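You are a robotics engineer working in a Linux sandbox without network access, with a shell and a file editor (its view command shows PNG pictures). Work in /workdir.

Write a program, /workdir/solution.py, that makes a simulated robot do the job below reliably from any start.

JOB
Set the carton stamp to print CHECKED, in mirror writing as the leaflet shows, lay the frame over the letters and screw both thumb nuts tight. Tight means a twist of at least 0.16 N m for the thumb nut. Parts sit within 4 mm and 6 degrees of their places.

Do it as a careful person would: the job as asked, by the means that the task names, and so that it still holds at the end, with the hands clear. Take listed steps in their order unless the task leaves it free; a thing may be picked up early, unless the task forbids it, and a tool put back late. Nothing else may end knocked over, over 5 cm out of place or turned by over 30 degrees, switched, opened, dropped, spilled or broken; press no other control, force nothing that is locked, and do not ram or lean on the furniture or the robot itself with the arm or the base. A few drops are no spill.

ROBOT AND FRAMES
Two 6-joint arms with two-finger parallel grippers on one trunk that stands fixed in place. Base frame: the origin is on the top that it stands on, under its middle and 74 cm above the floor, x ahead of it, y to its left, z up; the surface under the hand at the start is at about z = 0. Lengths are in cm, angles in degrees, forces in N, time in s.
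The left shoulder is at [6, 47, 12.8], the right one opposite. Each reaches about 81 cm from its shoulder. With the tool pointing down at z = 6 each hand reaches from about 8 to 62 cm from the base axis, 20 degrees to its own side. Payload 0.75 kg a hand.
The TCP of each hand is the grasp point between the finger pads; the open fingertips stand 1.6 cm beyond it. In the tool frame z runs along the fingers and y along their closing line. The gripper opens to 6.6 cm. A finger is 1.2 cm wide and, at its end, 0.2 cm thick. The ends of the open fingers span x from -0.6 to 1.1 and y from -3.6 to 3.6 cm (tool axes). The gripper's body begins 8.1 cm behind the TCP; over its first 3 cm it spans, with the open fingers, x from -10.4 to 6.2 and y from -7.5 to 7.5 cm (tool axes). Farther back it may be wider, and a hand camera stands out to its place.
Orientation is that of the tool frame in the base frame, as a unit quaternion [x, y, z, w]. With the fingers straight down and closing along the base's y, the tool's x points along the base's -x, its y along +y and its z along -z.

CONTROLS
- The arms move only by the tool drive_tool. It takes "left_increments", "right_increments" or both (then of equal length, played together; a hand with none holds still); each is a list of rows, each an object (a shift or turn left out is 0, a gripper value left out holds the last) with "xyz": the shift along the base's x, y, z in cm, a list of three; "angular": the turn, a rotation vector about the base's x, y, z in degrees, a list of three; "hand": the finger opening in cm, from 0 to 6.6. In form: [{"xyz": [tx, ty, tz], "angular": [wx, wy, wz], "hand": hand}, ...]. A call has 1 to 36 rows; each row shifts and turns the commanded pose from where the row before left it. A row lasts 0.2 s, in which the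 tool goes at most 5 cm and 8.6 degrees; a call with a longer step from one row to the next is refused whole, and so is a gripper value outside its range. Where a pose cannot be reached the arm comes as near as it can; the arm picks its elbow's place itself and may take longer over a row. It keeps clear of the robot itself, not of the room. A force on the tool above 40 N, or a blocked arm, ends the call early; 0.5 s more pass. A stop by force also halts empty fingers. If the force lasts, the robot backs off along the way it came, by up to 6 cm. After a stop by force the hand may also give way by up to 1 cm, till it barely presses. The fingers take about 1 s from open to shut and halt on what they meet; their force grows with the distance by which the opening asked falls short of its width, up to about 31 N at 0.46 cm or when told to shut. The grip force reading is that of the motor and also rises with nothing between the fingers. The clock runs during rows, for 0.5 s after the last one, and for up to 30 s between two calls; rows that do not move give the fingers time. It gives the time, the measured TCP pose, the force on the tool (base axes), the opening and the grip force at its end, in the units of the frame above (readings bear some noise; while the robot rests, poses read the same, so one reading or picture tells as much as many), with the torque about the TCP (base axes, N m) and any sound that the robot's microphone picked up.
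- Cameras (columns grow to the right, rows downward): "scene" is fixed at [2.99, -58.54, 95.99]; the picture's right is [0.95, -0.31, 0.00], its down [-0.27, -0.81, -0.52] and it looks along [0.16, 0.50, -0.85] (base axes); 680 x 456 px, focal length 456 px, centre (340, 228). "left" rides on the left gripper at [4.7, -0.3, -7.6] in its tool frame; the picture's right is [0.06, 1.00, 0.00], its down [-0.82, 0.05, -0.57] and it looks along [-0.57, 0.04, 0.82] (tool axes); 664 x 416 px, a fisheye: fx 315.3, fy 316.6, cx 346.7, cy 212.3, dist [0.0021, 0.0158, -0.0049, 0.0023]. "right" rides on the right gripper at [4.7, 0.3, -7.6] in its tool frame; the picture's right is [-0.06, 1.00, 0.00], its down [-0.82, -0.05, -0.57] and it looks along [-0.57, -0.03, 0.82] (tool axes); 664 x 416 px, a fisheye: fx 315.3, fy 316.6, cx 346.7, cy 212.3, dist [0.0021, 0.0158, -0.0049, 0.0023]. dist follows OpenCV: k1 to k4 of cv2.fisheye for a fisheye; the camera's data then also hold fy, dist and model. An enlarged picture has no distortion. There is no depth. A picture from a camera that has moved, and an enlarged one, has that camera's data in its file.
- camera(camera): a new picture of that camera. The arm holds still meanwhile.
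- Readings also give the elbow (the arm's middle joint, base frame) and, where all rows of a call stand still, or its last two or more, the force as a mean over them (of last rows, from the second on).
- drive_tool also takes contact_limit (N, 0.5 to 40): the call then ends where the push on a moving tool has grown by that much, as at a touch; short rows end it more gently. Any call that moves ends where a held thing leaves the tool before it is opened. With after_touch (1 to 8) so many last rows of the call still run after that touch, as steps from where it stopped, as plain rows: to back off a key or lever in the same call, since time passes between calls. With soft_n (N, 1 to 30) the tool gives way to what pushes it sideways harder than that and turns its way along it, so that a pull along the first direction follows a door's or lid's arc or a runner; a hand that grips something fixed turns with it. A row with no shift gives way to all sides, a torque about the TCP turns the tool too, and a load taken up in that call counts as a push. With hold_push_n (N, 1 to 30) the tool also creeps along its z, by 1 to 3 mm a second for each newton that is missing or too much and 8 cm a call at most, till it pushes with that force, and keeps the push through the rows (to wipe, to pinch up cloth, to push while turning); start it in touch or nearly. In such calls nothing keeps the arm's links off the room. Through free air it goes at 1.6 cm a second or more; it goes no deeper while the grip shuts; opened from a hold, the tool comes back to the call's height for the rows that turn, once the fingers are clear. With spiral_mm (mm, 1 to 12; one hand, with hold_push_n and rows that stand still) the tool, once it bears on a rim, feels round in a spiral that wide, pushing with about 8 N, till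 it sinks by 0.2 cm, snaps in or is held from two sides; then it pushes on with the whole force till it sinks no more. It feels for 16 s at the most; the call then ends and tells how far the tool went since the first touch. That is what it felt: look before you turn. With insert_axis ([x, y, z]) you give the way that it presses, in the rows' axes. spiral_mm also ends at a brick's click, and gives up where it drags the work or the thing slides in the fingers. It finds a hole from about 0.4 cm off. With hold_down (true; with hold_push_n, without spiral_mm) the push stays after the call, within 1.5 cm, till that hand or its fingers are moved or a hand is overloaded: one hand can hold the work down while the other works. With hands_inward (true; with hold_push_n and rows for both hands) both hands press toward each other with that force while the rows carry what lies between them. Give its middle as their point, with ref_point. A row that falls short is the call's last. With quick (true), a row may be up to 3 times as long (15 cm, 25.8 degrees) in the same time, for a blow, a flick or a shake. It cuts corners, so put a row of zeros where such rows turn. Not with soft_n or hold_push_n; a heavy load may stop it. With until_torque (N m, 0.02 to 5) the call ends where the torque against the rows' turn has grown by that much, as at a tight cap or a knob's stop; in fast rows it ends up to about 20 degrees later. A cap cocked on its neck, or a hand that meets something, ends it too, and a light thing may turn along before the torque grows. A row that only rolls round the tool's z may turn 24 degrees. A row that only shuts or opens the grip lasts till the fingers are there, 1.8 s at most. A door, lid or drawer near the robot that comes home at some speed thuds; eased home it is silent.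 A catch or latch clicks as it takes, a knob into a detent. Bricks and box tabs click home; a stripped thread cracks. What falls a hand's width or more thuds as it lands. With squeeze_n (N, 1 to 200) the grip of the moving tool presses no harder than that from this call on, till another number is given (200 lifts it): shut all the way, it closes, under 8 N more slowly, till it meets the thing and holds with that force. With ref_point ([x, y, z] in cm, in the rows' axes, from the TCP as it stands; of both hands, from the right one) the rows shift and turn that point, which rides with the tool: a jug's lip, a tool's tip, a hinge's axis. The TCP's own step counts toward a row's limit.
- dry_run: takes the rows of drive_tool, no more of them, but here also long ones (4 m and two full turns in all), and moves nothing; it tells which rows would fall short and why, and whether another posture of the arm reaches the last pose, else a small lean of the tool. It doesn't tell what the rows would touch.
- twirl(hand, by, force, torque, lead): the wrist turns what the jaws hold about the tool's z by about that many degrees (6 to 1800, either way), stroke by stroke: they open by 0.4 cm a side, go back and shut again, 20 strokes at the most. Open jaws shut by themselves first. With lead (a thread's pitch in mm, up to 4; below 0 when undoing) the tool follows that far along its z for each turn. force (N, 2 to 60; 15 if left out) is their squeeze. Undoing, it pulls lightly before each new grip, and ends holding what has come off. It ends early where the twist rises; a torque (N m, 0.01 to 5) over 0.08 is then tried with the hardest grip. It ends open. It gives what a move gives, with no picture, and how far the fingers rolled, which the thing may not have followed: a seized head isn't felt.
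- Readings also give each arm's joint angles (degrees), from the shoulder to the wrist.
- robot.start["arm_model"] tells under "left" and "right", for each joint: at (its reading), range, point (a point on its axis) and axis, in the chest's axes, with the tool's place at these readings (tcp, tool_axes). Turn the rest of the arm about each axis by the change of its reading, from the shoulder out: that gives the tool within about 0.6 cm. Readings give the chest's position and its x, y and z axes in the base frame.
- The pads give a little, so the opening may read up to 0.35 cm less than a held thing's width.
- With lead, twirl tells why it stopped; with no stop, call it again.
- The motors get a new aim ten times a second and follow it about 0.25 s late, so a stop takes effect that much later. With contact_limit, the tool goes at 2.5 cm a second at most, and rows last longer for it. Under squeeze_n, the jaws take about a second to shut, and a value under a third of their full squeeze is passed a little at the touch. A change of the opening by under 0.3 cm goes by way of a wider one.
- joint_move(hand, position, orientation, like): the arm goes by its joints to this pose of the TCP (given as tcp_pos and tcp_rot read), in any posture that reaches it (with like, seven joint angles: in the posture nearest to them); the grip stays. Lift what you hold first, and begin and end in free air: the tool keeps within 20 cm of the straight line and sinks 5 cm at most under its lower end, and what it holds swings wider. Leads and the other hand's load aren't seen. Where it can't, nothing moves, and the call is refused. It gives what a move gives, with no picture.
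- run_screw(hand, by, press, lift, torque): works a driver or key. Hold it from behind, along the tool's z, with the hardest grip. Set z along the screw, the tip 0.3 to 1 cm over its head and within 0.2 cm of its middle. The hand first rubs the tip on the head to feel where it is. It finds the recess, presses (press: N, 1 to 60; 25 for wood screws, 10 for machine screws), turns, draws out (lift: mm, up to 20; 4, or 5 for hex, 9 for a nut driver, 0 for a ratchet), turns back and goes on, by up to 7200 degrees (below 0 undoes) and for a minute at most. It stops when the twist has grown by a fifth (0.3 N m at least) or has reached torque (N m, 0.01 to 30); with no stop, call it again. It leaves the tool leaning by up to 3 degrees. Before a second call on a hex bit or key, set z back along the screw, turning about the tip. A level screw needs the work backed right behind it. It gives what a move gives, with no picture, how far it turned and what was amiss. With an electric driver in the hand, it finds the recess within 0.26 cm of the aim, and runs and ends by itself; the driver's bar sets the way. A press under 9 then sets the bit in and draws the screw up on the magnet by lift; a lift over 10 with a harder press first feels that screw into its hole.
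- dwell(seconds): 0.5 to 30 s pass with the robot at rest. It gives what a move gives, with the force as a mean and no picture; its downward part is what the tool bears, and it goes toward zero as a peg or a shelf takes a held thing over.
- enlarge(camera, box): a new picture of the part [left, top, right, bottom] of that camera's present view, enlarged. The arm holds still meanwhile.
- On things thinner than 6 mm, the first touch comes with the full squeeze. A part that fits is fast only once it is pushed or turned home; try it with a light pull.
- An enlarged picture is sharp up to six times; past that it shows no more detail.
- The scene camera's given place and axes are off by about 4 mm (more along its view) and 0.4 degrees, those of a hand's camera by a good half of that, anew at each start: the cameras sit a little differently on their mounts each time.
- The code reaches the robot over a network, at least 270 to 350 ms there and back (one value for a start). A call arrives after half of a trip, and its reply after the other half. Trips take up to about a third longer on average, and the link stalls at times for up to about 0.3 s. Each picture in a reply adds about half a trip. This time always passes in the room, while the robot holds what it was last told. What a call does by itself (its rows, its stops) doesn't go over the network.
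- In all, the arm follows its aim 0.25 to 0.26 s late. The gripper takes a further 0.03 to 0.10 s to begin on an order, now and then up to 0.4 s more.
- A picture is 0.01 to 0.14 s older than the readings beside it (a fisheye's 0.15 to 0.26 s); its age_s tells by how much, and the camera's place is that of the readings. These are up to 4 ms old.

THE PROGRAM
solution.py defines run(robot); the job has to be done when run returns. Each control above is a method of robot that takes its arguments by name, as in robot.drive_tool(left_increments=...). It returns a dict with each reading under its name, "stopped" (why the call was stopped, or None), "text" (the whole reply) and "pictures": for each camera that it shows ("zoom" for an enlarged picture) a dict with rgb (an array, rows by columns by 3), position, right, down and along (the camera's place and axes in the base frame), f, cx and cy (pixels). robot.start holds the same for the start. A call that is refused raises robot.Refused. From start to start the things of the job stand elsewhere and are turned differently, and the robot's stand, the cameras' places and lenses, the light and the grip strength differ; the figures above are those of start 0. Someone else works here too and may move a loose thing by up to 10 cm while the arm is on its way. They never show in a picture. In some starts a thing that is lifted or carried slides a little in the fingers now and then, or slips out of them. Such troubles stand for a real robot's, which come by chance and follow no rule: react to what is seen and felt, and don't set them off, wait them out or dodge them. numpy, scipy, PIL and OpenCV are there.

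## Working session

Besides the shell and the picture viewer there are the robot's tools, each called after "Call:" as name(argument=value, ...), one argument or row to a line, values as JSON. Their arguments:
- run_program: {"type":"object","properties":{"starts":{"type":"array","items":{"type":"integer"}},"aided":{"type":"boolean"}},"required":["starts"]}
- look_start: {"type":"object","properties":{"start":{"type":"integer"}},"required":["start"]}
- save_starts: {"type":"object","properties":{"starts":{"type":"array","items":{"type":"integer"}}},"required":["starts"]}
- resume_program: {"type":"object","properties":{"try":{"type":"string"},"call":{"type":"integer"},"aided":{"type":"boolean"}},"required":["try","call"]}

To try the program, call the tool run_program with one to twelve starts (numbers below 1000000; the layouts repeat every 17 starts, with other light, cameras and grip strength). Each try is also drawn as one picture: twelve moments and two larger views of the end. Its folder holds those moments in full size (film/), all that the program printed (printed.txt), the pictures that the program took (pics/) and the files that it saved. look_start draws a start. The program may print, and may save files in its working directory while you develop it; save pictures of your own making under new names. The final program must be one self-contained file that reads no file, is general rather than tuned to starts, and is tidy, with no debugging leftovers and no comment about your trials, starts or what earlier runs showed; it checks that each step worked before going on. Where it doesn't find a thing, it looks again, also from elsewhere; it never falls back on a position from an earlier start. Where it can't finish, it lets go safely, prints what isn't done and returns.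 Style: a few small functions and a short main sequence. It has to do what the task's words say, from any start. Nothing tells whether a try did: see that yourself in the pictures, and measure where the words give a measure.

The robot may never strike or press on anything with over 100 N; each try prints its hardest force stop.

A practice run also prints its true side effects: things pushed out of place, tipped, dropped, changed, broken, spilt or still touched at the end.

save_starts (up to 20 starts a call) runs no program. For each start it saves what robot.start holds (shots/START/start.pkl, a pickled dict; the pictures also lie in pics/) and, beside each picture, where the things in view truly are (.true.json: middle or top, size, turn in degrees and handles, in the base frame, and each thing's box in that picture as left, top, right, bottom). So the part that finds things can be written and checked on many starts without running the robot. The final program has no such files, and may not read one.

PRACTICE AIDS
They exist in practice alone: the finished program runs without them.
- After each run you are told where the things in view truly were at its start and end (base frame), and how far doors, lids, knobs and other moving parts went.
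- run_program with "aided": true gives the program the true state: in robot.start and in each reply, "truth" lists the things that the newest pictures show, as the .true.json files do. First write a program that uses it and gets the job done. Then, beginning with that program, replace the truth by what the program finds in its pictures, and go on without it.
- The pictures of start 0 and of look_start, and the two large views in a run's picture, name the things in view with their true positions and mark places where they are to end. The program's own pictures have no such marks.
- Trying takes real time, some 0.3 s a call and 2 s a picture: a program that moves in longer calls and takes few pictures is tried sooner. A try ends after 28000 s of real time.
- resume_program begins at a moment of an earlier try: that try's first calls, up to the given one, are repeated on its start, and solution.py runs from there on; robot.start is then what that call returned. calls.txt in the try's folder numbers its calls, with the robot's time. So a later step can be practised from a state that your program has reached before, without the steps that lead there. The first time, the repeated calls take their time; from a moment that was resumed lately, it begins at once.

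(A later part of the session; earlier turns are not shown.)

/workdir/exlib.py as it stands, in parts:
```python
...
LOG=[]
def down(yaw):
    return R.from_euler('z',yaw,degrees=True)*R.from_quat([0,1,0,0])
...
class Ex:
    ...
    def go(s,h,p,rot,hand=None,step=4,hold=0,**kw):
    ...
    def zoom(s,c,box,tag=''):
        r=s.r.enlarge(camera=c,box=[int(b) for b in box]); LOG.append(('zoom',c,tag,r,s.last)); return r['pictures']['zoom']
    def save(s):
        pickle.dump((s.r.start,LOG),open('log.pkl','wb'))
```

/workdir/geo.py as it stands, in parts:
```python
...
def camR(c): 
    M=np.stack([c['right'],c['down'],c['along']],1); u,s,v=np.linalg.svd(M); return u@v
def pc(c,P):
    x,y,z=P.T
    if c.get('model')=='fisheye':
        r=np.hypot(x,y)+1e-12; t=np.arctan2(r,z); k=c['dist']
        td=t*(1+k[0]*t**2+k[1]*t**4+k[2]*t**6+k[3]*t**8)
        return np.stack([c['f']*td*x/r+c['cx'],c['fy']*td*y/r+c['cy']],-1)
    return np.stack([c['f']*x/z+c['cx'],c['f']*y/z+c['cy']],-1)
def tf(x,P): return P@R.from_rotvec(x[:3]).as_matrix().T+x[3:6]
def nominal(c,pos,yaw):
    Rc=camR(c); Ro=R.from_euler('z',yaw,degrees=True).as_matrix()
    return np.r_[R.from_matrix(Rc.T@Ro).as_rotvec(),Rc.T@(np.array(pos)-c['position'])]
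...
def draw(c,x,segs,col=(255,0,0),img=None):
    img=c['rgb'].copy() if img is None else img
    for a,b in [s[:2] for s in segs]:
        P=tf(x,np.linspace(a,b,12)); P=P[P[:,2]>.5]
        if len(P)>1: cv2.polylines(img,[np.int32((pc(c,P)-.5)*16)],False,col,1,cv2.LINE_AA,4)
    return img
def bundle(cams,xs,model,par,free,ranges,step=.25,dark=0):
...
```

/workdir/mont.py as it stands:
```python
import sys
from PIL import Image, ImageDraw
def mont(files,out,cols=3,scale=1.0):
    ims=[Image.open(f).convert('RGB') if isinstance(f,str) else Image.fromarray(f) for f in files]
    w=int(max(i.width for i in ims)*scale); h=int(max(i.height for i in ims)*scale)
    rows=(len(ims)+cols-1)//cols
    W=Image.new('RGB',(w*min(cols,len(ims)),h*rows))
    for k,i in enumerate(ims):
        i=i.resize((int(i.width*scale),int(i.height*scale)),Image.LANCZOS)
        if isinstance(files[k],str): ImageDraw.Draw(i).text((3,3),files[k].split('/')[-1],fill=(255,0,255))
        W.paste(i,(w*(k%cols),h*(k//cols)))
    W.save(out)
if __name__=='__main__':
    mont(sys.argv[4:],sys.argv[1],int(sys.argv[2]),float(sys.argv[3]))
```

View /workdir/v/a.png

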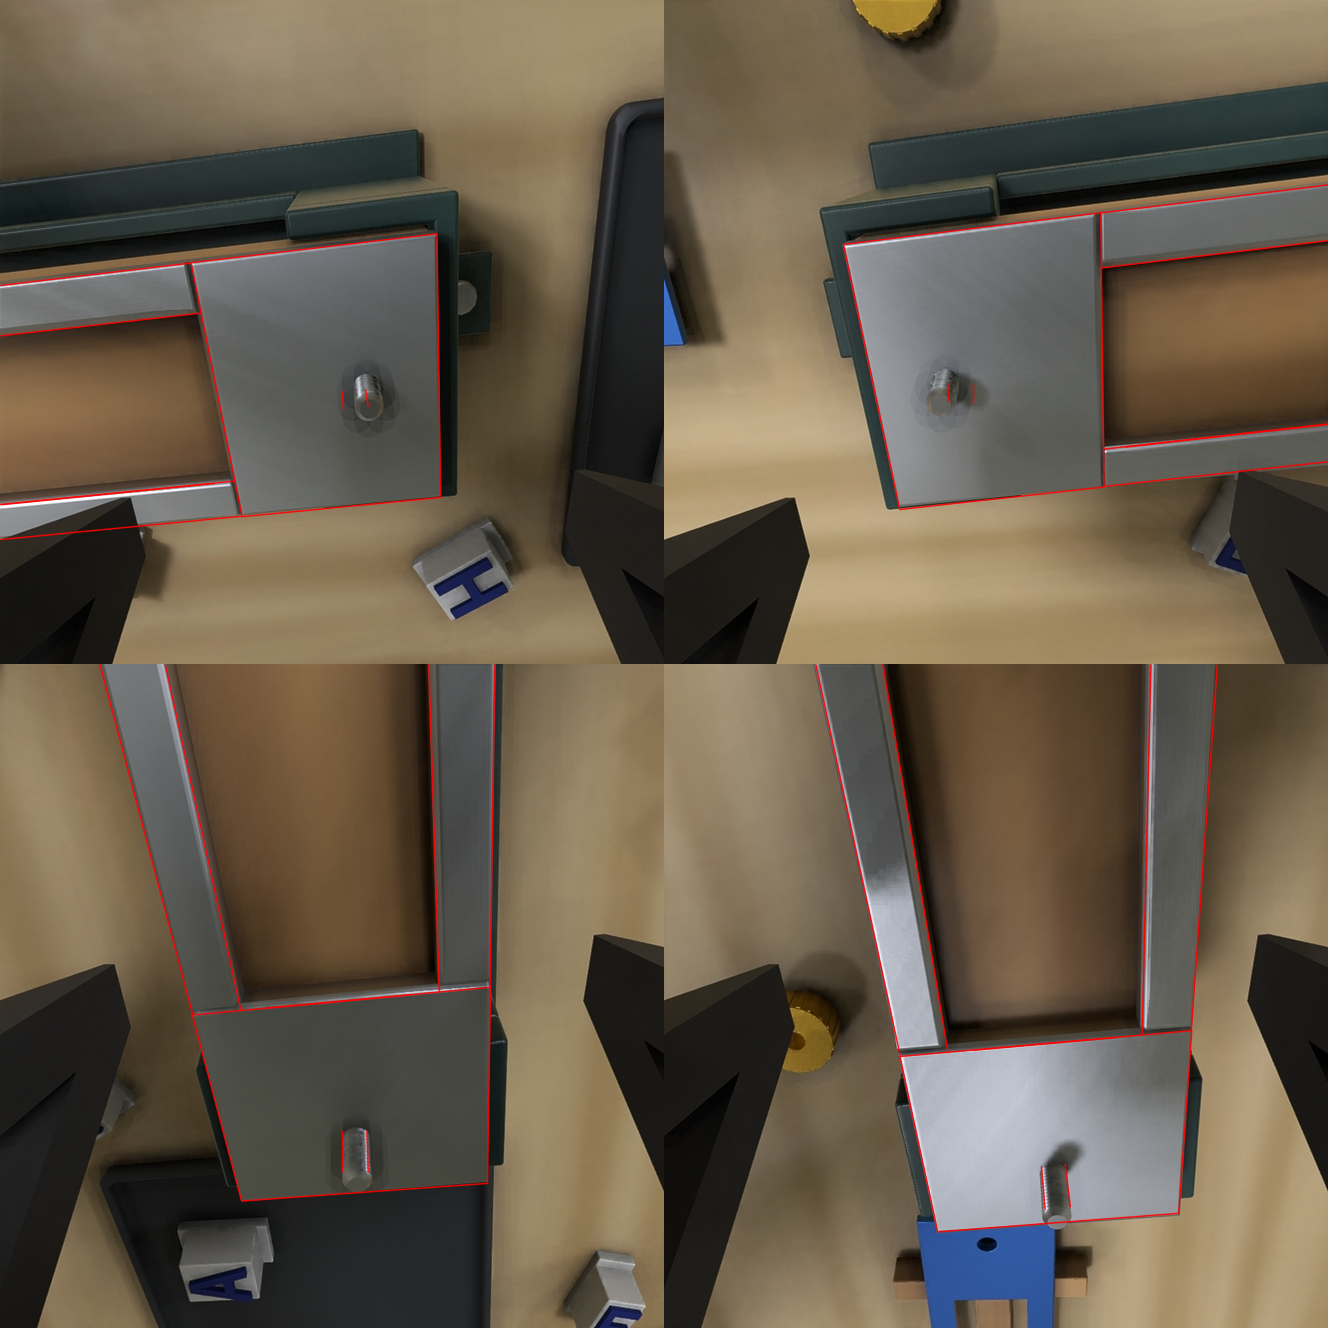

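```bash
cd /workdir; cat > g2.py <<'EOF'
from geo import *
cams,xs,par=pickle.load(open('stampfit.pkl','rb'))
def crop(c,x,P,half,k=6):
    u=pc(c,tf(x,np.array([P],float)))[0]; x0,y0=int(u[0]-half),int(u[1]-half)
    M=np.float32([[k,0,-k*x0+(k-1)/2],[0,k,-k*y0+(k-1)/2]])
    im=cv2.warpAffine(c['rgb'],M,(2*half*k,2*half*k),flags=cv2.INTER_CUBIC)
    im=np.clip(im*1.5,0,255).astype(np.uint8)
    c2=dict(c,f=c['f']*k,cx=(c['cx']-x0)*k,cy=(c['cy']-y0)*k,rgb=im); return c2
def circ(cx,cy,z,r,n=16):
    a=np.linspace(0,2*np.pi,n+1); P=np.c_[cx+r*np.cos(a),cy+r*np.sin(a),z+0*a]; return list(zip(P[:-1],P[1:]))
out=[]
for k,sg in ((2,-1),(4,-1),(5,1)):
    c=crop(cams[k],xs[k],(sg*10,0,9.8),45,5)
    out.append(draw(c,xs[k],circ(sg*10,0,9,.3)+circ(sg*10,0,10.6,.3)))
for k,P in ((2,(-6.5,1.85,9)),(4,(-6.5,1.85,9)),(5,(6.5,-1.85,9))):
    c=crop(cams[k],xs[k],P,45,5); a,b=np.sign(P[:2])
    def L(l,w,z): return [((a*l,b*w,z),(a*l,b*(w-.4),z)),((a*(l-.4),b*w,z),(a*l,b*w,z))]
    im=draw(c,xs[k],L(6.6,1.94,9)); im=draw(c,xs[k],L(6.5,1.84,8.9),(0,255,0),im); im=draw(c,xs[k],L(6.5,1.84,8.5),(0,255,255),im)
    out.append(im)
mont(out,'v/a.png',3,1)
EOF
python3 g2.py
```

```text
(no output)
```

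View /workdir/v/a.png

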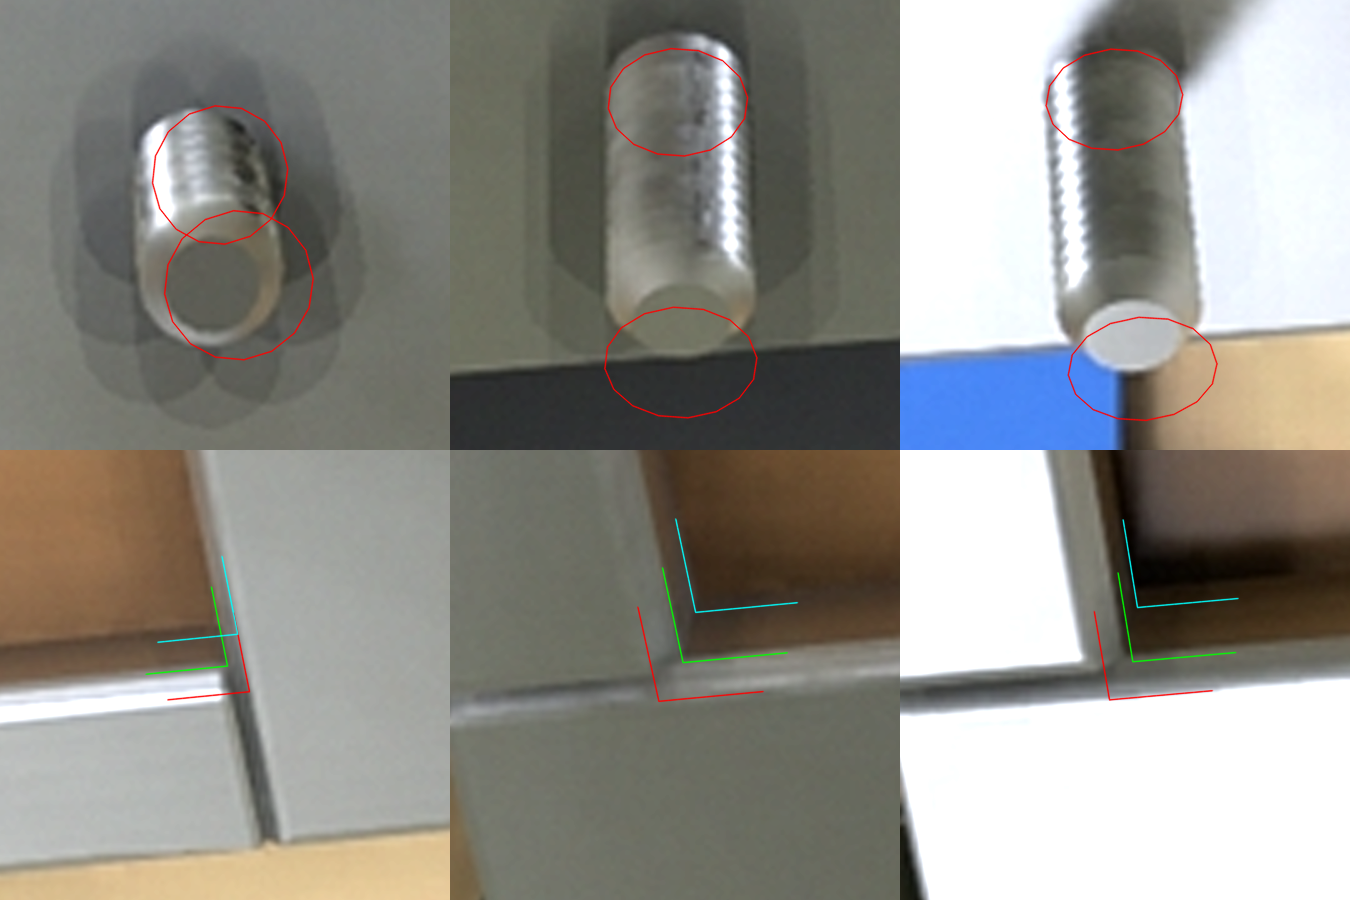

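```bash
cd /workdir; cat > g3.py <<'EOF'
from geo import *
s,L=pickle.load(open('runs/004_start10/log.pkl','rb'))
Z=lambda i:L[i][3]['pictures']['zoom']
V={4:('d',[(135,85),(236,124),(175,277),(85,243)]),7:('d',[(469,84),(577,122),(522,249),(426,216)]),10:('d',[(776,104),(920,161),(875,249),(737,197)]),
15:('k',[(1133,56),(1232,187),(1157,254),(1060,142)]),18:('k',[(1474,94),(1581,203),(1505,264),(1398,164)]),21:('k',[(196,425),(266,500),(151,591),(82,530)]),
26:('e',[(456,426),(585,509),(540,586),(417,514)]),29:('e',[(783,421),(926,492),(880,565),(745,498)]),32:('e',[(1153,413),(1235,460),(1150,581),(1075,544)]),
37:('h',[(1537,417),(1608,505),(1501,583),(1421,506)]),40:('h',[(200,750),(264,822),(163,879),(96,816)]),45:('c',[(505,688),(587,763),(498,902),(418,843)]),48:('c',[(835,743),(919,801),(820,913),(740,863)]),
53:('a',[(1108,774),(1243,767),(1245,911),(1137,915)]),56:('a',[(1445,768),(1552,764),(1568,873),(1466,874)])}
T={'d':([15.1,21.1,0],79),'k':([30.9,36.6,0],144),'e':([20.8,16.5,0],-19),'h':([40,3.5,0],29),'c':([17.9,-5.3,0],48),'a':([36.3,11.7,.4],-92)}
par=dict(d=1.,k=.95,e=.8,h=1.,c=.9,a=1.05,b=1.45,zt=2.5,zf=.6)
def model(p,eye,c):
    w=p[c['L']];b=p['b'];zt=p['zt'];zf=p['zf'];f=1.8;S=[]
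    for i in (-1,1):
        if eye[0]*i>-1: S+=[((i*w,-b,zt),(i*w,b,zt))]
        if eye[1]*i>-1: S+=[((-w,i*b,zt),(w,i*b,zt))]
        if eye[0]*i>w+1: S+=[((i*w,-f,0),(i*w,f,0))]+[((i*w,j*b,zf+.1),(i*w,j*b,zt)) for j in (-1,1)]+[((i*w,j*b,zf),(i*w,j*f,zf)) for j in (-1,1)]+[((i*w,j*f,0),(i*w,j*f,zf)) for j in (-1,1)]
        if eye[1]*i>f+.5: S+=[((-w,i*f,0),(w,i*f,0)),((-w,i*f,zf),(w,i*f,zf))]+[((j*w,i*b,zf+.1),(j*w,i*b,zt)) for j in (-1,1)]+[((j*w,i*b,zf),(j*w,i*f,zf)) for j in (-1,1)]
        elif eye[1]*i>.3: S+=[((-w,i*f,zf),(w,i*f,zf))]
    return S
cams=[];xs=[]
for i,(l,U) in V.items():
    c=dict(Z(i),L=l); U=np.array(U)%332*2.; x0=nominal(c,*T[l]); w=par[l]
    P=np.array([(w,1.45,2.5),(-w,1.45,2.5),(-w,-1.45,2.5),(w,-1.45,2.5)]); u=pc(c,tf(x0,P)); u+=U.mean(0)-u.mean(0)
    U=U[[np.linalg.norm(U-a,axis=1).argmin() for a in u]]
    x=least_squares(lambda x:np.r_[(pc(c,tf(x,P))-U).ravel(),(R.from_rotvec(x[:3])*R.from_rotvec(x0[:3]).inv()).as_rotvec()*40],x0).x
    cams.append(c);xs.append(x)
xs,par=bundle(cams,xs,model,par,list('dkehca')+['b','zt','zf'],[12,12,8,6,4,4,3],step=.1)
for c,x in zip(cams,xs):
    Rc=camR(c); Rs=R.from_euler('z',T[c['L']][1],degrees=True); Rt=Rs*R.from_rotvec(x[:3]).inv(); pt=np.array(T[c['L']][0])-Rt.apply(x[3:])
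    print(c['L'],(Rt*R.from_matrix(Rc).inv()).as_rotvec(degrees=True).round(2),(pt-c['position']).round(2))
ims=[draw(c,x,model(par,R.from_rotvec(x[:3]).inv().apply(-x[3:]),c)) for c,x in zip(cams,xs)]
mont([ims[i] for i in (2,5,7,9,12,13)],'v/a.png',3,.75)
pickle.dump((cams,xs,par),open('blockfit.pkl','wb'))
EOF
python3 g3.py
```

```text
Traceback (most recent call last):
  File "/workdir/g3.py", line 27, in <module>
    xs,par=bundle(cams,xs,model,par,list('dkehca')+['b','zt','zf'],[12,12,8,6,4,4,3],step=.1)
           ~~~~~~^^^^^^^^^^^^^^^^^^^^^^^^^^^^^^^^^^^^^^^^^^^^^^^^^^^^^^^^^^^^^^^^^^^^^^^^^^^^
  File "/workdir/geo.py", line 67, in bundle
    r=least_squares(res,np.r_[[par[k] for k in fr],np.concatenate(xs)],loss='cauchy',f_scale=max(.7,rng/5),x_scale='jac',max_nfev=25)
  File "/workdir/geo.py", line 65, in res
    out.append((((pc(c,tf(v[len(fr)+6*k:][:6],P))-q)*n).sum(1))[ok])
                  ~~~~~~~~~~~~~~~~~~~~~~~~~~~~~~~^~
ValueError: operands could not be broadcast together with shapes (131,2) (218,2) 
```

```bash
cd /workdir; sed -i 's/if eye\[0\]\*i>w+1/if eye[0]*i>2/' g3.py; python3 g3.py
```

```text
{'d': 0.943, 'k': 0.936, 'e': 0.799, 'h': 1.009, 'c': 0.868, 'a': 1.05, 'b': 1.385, 'zt': 2.26, 'zf': 0.444} med 0.36
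d [5.77 1.91 5.83] [-0.64 -2.05  0.39]
d [-3.63  6.16  5.75] [ 0.34  0.37 -0.01]
d [-3.67  4.81  5.55] [-0.5   0.71 -0.18]
k [-4.19  2.53  5.76] [ 0.18 -0.19  0.29]
k [-4.79  1.1   5.72] [-0.31 -0.18  0.36]
k [-5.53  1.31  5.36] [-0.44  0.5  -0.21]
e [15.36 29.67  5.32] [ 7.65 -4.79  2.84]
e [0.05 7.42 5.95] [ 0.73 -0.64  0.53]
e [-2.3   4.46  4.55] [-0.24  0.33 -0.23]
h [-4.17  1.98  3.39] [-0.37  0.57  0.53]
h [-4.48  3.06  4.  ] [-0.18  0.6   0.37]
c [ 0.18  1.4  -2.43] [-0.06  0.55 -0.25]
c [ 1.37 -0.59 -1.36] [-0.63  0.18  0.13]
a [ 5.21 -3.88  7.6 ] [-1.08 -2.5  -1.36]
a [-4.14  2.97  3.95] [-0.3   0.53  0.42]
```

View /workdir/v/a.png

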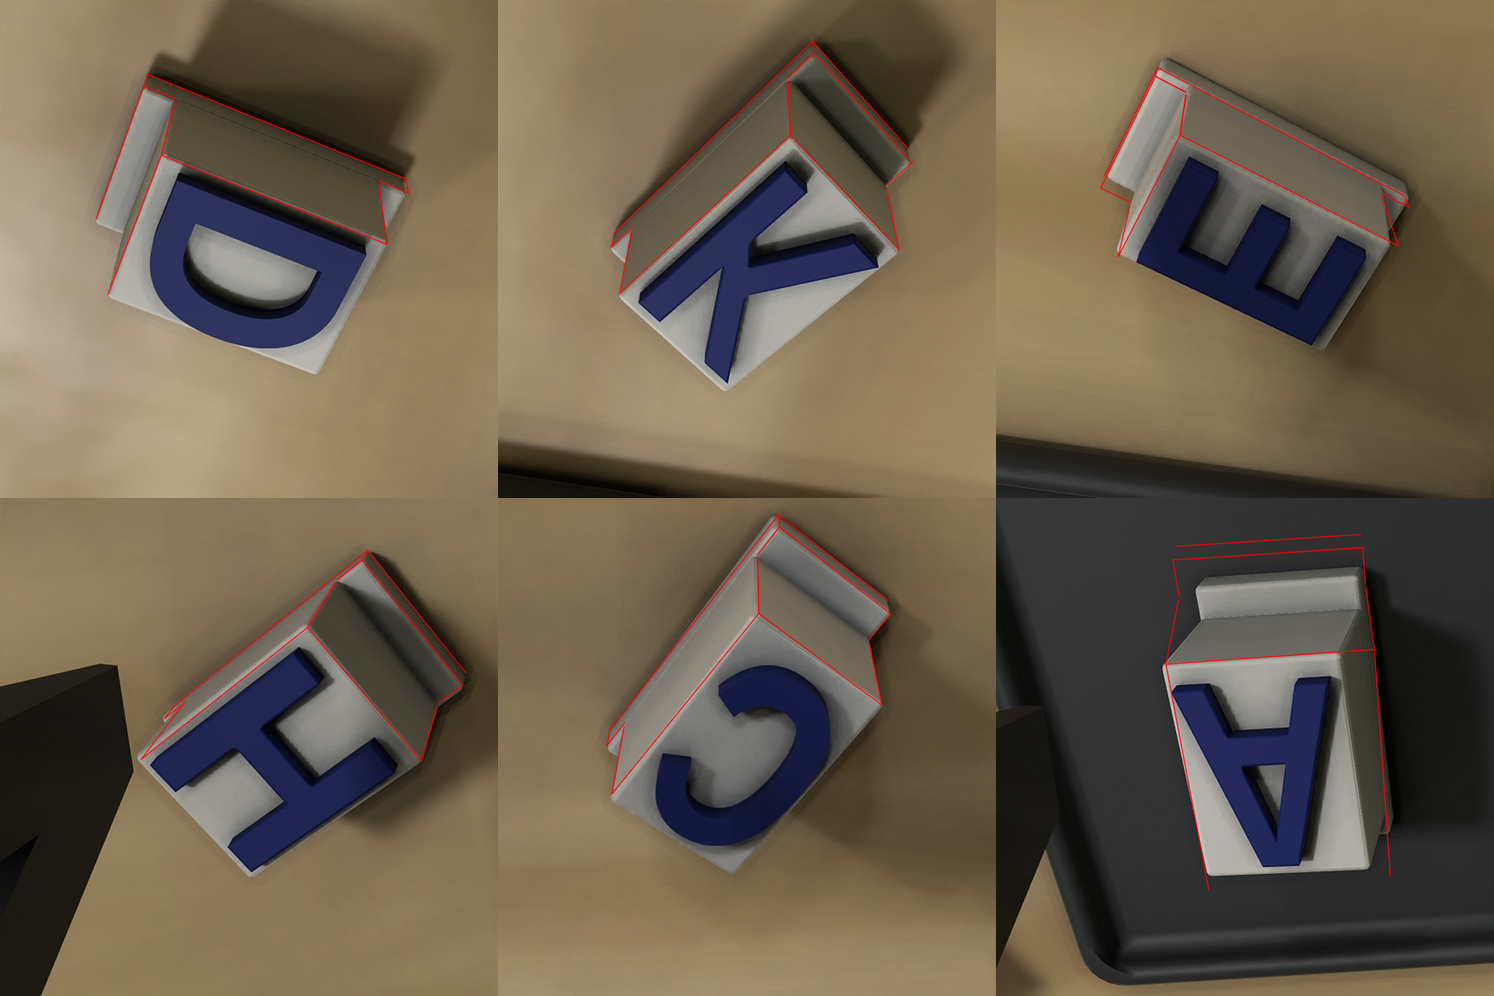

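```bash
cd /workdir; python3 - <<'EOF'
import re
s=open('g3.py').read()
a=s.index("par=dict(d=1.");b=s.index("cams=[];xs=[]")
s=s[:a]+'''par=dict(d=.98,k=.96,e=.8,h=1.,c=.9,a=1.05,b=1.4,zt=2.4,zf=.6,ins=.02)
def model(p,eye,c):
    W=p[c['L']];w=W-p['ins'];b=p['b'];zt=p['zt'];zf=p['zf'];f=1.8;S=[]
    for i in (-1,1):
        if eye[0]*i>-2: S+=[((i*w,-b,zt),(i*w,b,zt))]
        if eye[1]*i>-4: S+=[((-w,i*b,zt),(w,i*b,zt))]
        if eye[0]*i>2: S+=[((i*W,-f,0),(i*W,f,0))]+[((i*w,j*b,zf+.1),(i*w,j*b,zt)) for j in (-1,1)]+[((i*W,j*b,zf),(i*W,j*f,zf)) for j in (-1,1)]+[((i*W,j*f,0),(i*W,j*f,zf)) for j in (-1,1)]
        if eye[1]*i>f+.5: S+=[((-W,i*f,0),(W,i*f,0)),((-W,i*f,zf),(W,i*f,zf)),((-w,i*b,zf),(w,i*b,zf))]+[((j*w,i*b,zf+.1),(j*w,i*b,zt)) for j in (-1,1)]+[((j*W,i*b,zf),(j*W,i*f,zf)) for j in (-1,1)]
        elif eye[1]*i>-.5: S+=[((-W,i*f,zf),(W,i*f,zf))]
    return S
'''+s[b:]
s=s.replace("P=np.array([(w,1.45,2.5),(-w,1.45,2.5),(-w,-1.45,2.5),(w,-1.45,2.5)])","w-=.02;P=np.array([(w,1.4,2.4),(-w,1.4,2.4),(-w,-1.4,2.4),(w,-1.4,2.4)])")
s=s.replace("(R.from_rotvec(x[:3])*R.from_rotvec(x0[:3]).inv()).as_rotvec()*40]","((R.from_rotvec(x0[:3]).inv()*R.from_rotvec(x[:3])).inv().as_rotvec()-R.from_euler('z',-T[l][1],degrees=True).apply(np.radians([.7,0,-2] if l=='c' else [-4.2,3,5])))*400]")
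s=s.replace("['b','zt','zf'],[12,12,8,6,4,4,3]","['b','zt','zf','ins'],[8,6,5,4,4,3]").replace("(1108,774),(1243,767),(1245,911),(1137,915)","(1108,774),(1226,768),(1245,911),(1137,915)")
s+='''
G=[]
for i in (0,3,6,9,11,13):
    c,x=cams[i],xs[i]; g=np.mgrid[-1.5:1.5:.01,-1.2:1.2:.01]; P=np.stack([g[1]+.005,-g[0]-.005,0*g[0]+2.7],-1).reshape(-1,3)
    u=(pc(c,tf(x,P))-.5).reshape(300,240,2).astype(np.float32); im=cv2.remap(c['rgb'],u[...,0],u[...,1],cv2.INTER_LINEAR)
    im=np.clip(im*1.6,0,255).astype(np.uint8); im[::50]//=2; im[:,20::50]//=2; G.append(im)
mont(G,'v/b.png',6,1)
'''
open('g3.py','w').write(s)
EOF
python3 g3.py
```

```text
{'d': 0.985, 'k': 0.936, 'e': 0.831, 'h': 1.018, 'c': 0.892, 'a': 1.056, 'b': 1.386, 'zt': 2.304, 'zf': 0.459, 'ins': 0.011} med 0.3
d [-1.11  3.68  5.82] [-0.32 -0.45  0.44]
d [-1.11  4.42  5.99] [-0.25 -0.32  0.54]
d [-2.99  4.67  5.54] [-0.51  0.59 -0.09]
k [-4.4   2.31  5.75] [ 0.13 -0.15  0.18]
k [-4.6   1.72  5.8 ] [-0.13 -0.23  0.38]
k [-4.9   1.64  5.51] [-0.36  0.33 -0.16]
e [-3.69  3.12  5.14] [-0.25  0.18  0.53]
e [-1.17  3.73  5.95] [-0.28 -0.41  0.68]
e [-3.16  3.77  4.92] [-0.47  0.62  0.06]
h [-3.85  2.65  3.36] [-0.21  0.5   0.6 ]
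h [-4.26  3.94  4.21] [0.   0.53 0.57]
c [ 3.   -1.28 -2.45] [-0.66 -0.06 -0.05]
c [ 1.24  0.06 -2.43] [-0.47  0.33  0.22]
a [-4.02  3.67  3.76] [0.   0.38 0.5 ]
a [-3.58  3.99  4.  ] [-0.03  0.4   0.59]
```

View /workdir/v/b.png

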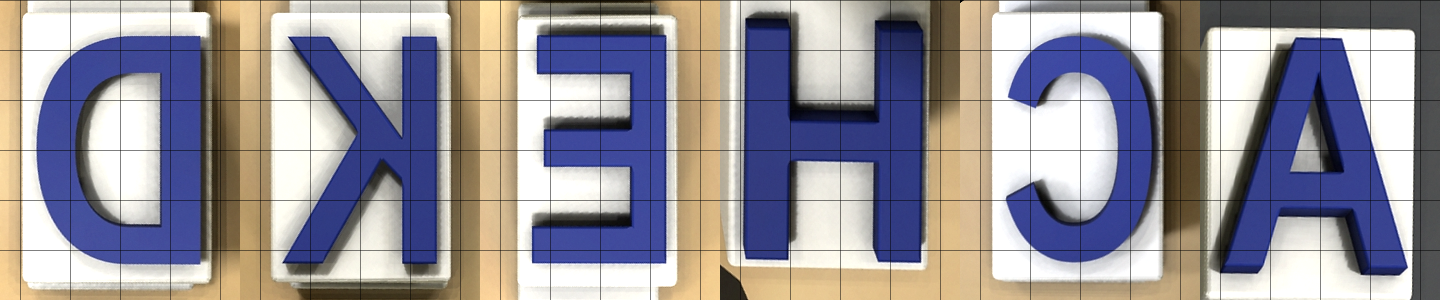

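```bash
cd /workdir; cat > ex2.py <<'EOF'
def run(robot):
    e=Ex(robot); T=robot.start['truth']; h='right'
    c=np.array([t['centre'] for t in T if t['name']=='carton stamp'][0]); c[2]=0
    e.go('left',[30,38,28],down(0))
    e.go(h,c+[3,0,24],down(0))
    box=[150,0,540,200]
    p=c+[3,0,20]; e.go(h,p,down(0)); e.zoom(h,box,'a')
    for ax in range(3):
        for sg,n in ((1,6),(-1,10),(1,4)):
            for i in range(n):
                p=p+np.eye(3)[ax]*sg*.2; e.go(h,p,down(0))
            e.zoom(h,box,'a')
    for ax in 'xyz':
        a=0
        for sg,n in ((1,4),(-1,8),(1,4)):
            for i in range(n):
                a+=sg*.5; e.go(h,p,R.from_euler(ax,a,degrees=True)*down(0))
            e.zoom(h,box,'a')
    for i in range(3):
        r=robot.dwell(seconds=2); LOG.append(('go',h,p,down(0).as_quat(),r))
    for d,yaw in [((3,8,22),0),((3,-8,22),0),((8,0,26),0),((-3,0,22),0),((0,3,24),60),((0,3,24),90),((0,0,24),135),((-3,0,22),180),((0,-3,24),-60),((0,-3,24),-90),((0,-3,18),-90),((3,0,30),0)]:
        if abs(yaw)==60: e.go(h,c+[0,0,24],down(90 if yaw<0 else 0)); e.go(h,c+[0,0,24],down(0))
        e.go(h,c+d,down(yaw)); e.zoom(h,[150,0,540,300],'b')
    e.save()
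EOF
cat exlib.py ex2.py > solution.py
```

```text
(no output)
```

Call:
run_program(
  starts=[10,13],
  aided=true,
)

```text
start 10: the program ran to its end; ended at 175 s after 161 calls; force stops 0; side effects: none; picture: runs/005_start10/film.png
truly, at the start (base frame, cm): letter d block middle [15.1, 21.1, 1.3], turned 79.0 degrees; letter e block middle [38.5, -10.6, 1.3], turned -116.0 degrees; letter k block middle [30.9, 36.6, 1.3], turned 144.0 degrees; letter c block middle [47.4, 21.3, 1.3], turned 5.0 degrees; letter e block middle [20.8, 16.5, 1.3], turned -19.0 degrees; letter h block middle [40.0, 3.5, 1.3], turned 29.0 degrees; letter c block middle [17.9, -5.3, 1.3], turned 48.0 degrees; type frame middle [26.6, -39.8, 1.6], turned -94.0 degrees; thumb nut middle [15.0, -11.7, 0.6], turned 25.0 degrees; thumb nut middle [22.2, -20.6, 0.6], turned 88.0 degrees; frame rest middle [26.6, -39.8, 0.7], turned -94.0 degrees; type tray middle [33.0, 19.5, 0.5], turned -90.0 degrees; letter a block middle [36.3, 11.7, 1.7], turned -92.0 degrees; carton stamp middle [30.0, -10.0, 5.8], turned -90.0 degrees
truly, at the end (base frame, cm): letter d block middle [15.1, 21.1, 1.3], turned 79.0 degrees; letter e block middle [38.5, -10.6, 1.3], turned -116.0 degrees; letter k block middle [30.9, 36.6, 1.3], turned 144.0 degrees; letter c block middle [47.4, 21.3, 1.3], turned 5.0 degrees; letter e block middle [20.8, 16.5, 1.3], turned -19.0 degrees; letter h block middle [40.0, 3.5, 1.3], turned 29.0 degrees; letter c block middle [17.9, -5.3, 1.3], turned 48.0 degrees; type frame middle [26.6, -39.8, 1.6], turned -94.0 degrees; thumb nut middle [15.0, -11.7, 0.6], turned 25.0 degrees; thumb nut middle [22.2, -20.6, 0.6], turned 88.0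 degrees; carton stamp middle [30.0, -10.0, 5.8], turned -90.0 degrees; type tray middle [33.0, 19.5, 0.5], turned -90.0 degrees; letter a block middle [36.3, 11.7, 1.7], turned -92.0 degrees; stamp leaflet middle [61.2, -14.8, 13.3], turned -75.0 degrees; frame rest middle [26.6, -39.8, 0.7], turned -94.0 degrees

start 13: the program ran to its end; ended at 178 s after 161 calls; force stops 0; side effects: none; picture: runs/005_start13/film.png
truly, at the start (base frame, cm): letter d block middle [35.5, 18.2, 1.3], turned -54.0 degrees; letter e block middle [26.7, 35.4, 1.3], turned 68.0 degrees; letter k block middle [5.0, 20.1, 1.3], turned 131.0 degrees; letter c block middle [0.8, 28.5, 1.3], turned -48.0 degrees; letter e block middle [30.2, 3.0, 1.3], turned -13.0 degrees; letter h block middle [7.2, 5.9, 1.3], turned -69.0 degrees; letter c block middle [0.8, 13.1, 1.3], turned -106.0 degrees; type frame middle [30.8, -30.5, 1.6], turned -83.0 degrees; thumb nut middle [20.3, -37.9, 0.6], turned 49.0 degrees; thumb nut middle [28.9, -6.5, 0.6], turned -75.0 degrees; carton stamp middle [20.0, -10.0, 5.8], turned -90.0 degrees; letter a block middle [26.3, 11.7, 1.7], turned -92.0 degrees; type tray middle [23.0, 19.5, 0.5], turned -90.0 degrees; stamp leaflet middle [53.6, -8.1, 13.3], turned -82.0 degrees; frame rest middle [30.8, -30.5, 0.7], turned -83.0 degrees
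truly, at the end (base frame, cm): letter d block middle [35.5, 18.2, 1.3], turned -54.0 degrees; letter e block middle [26.7, 35.4, 1.3], turned 68.0 degrees; letter k block middle [5.0, 20.1, 1.3], turned 131.0 degrees; letter c block middle [0.8, 28.5, 1.3], turned -48.0 degrees; letter e block middle [30.2, 3.0, 1.3], turned -13.0 degrees; letter h block middle [7.2, 5.9, 1.3], turned -69.0 degrees; letter c block middle [0.8, 13.1, 1.3], turned -106.0 degrees; type frame middle [30.8, -30.5, 1.6], turned -83.0 degrees; thumb nut middle [20.3, -37.9, 0.6], turned 49.0 degrees; thumb nut middle [28.9, -6.5, 0.6], turned -75.0 degrees; carton stamp middle [20.0, -10.0, 5.8], turned -90.0 degrees; type tray middle [23.0, 19.5, 0.5], turned -90.0 degrees; letter a block middle [26.3, 11.7, 1.7], turned -92.0 degrees; frame rest middle [30.8, -30.5, 0.7], turned -83.0 degrees; stamp leaflet middle [53.6, -8.1, 13.3], turned -82.0 degrees
```

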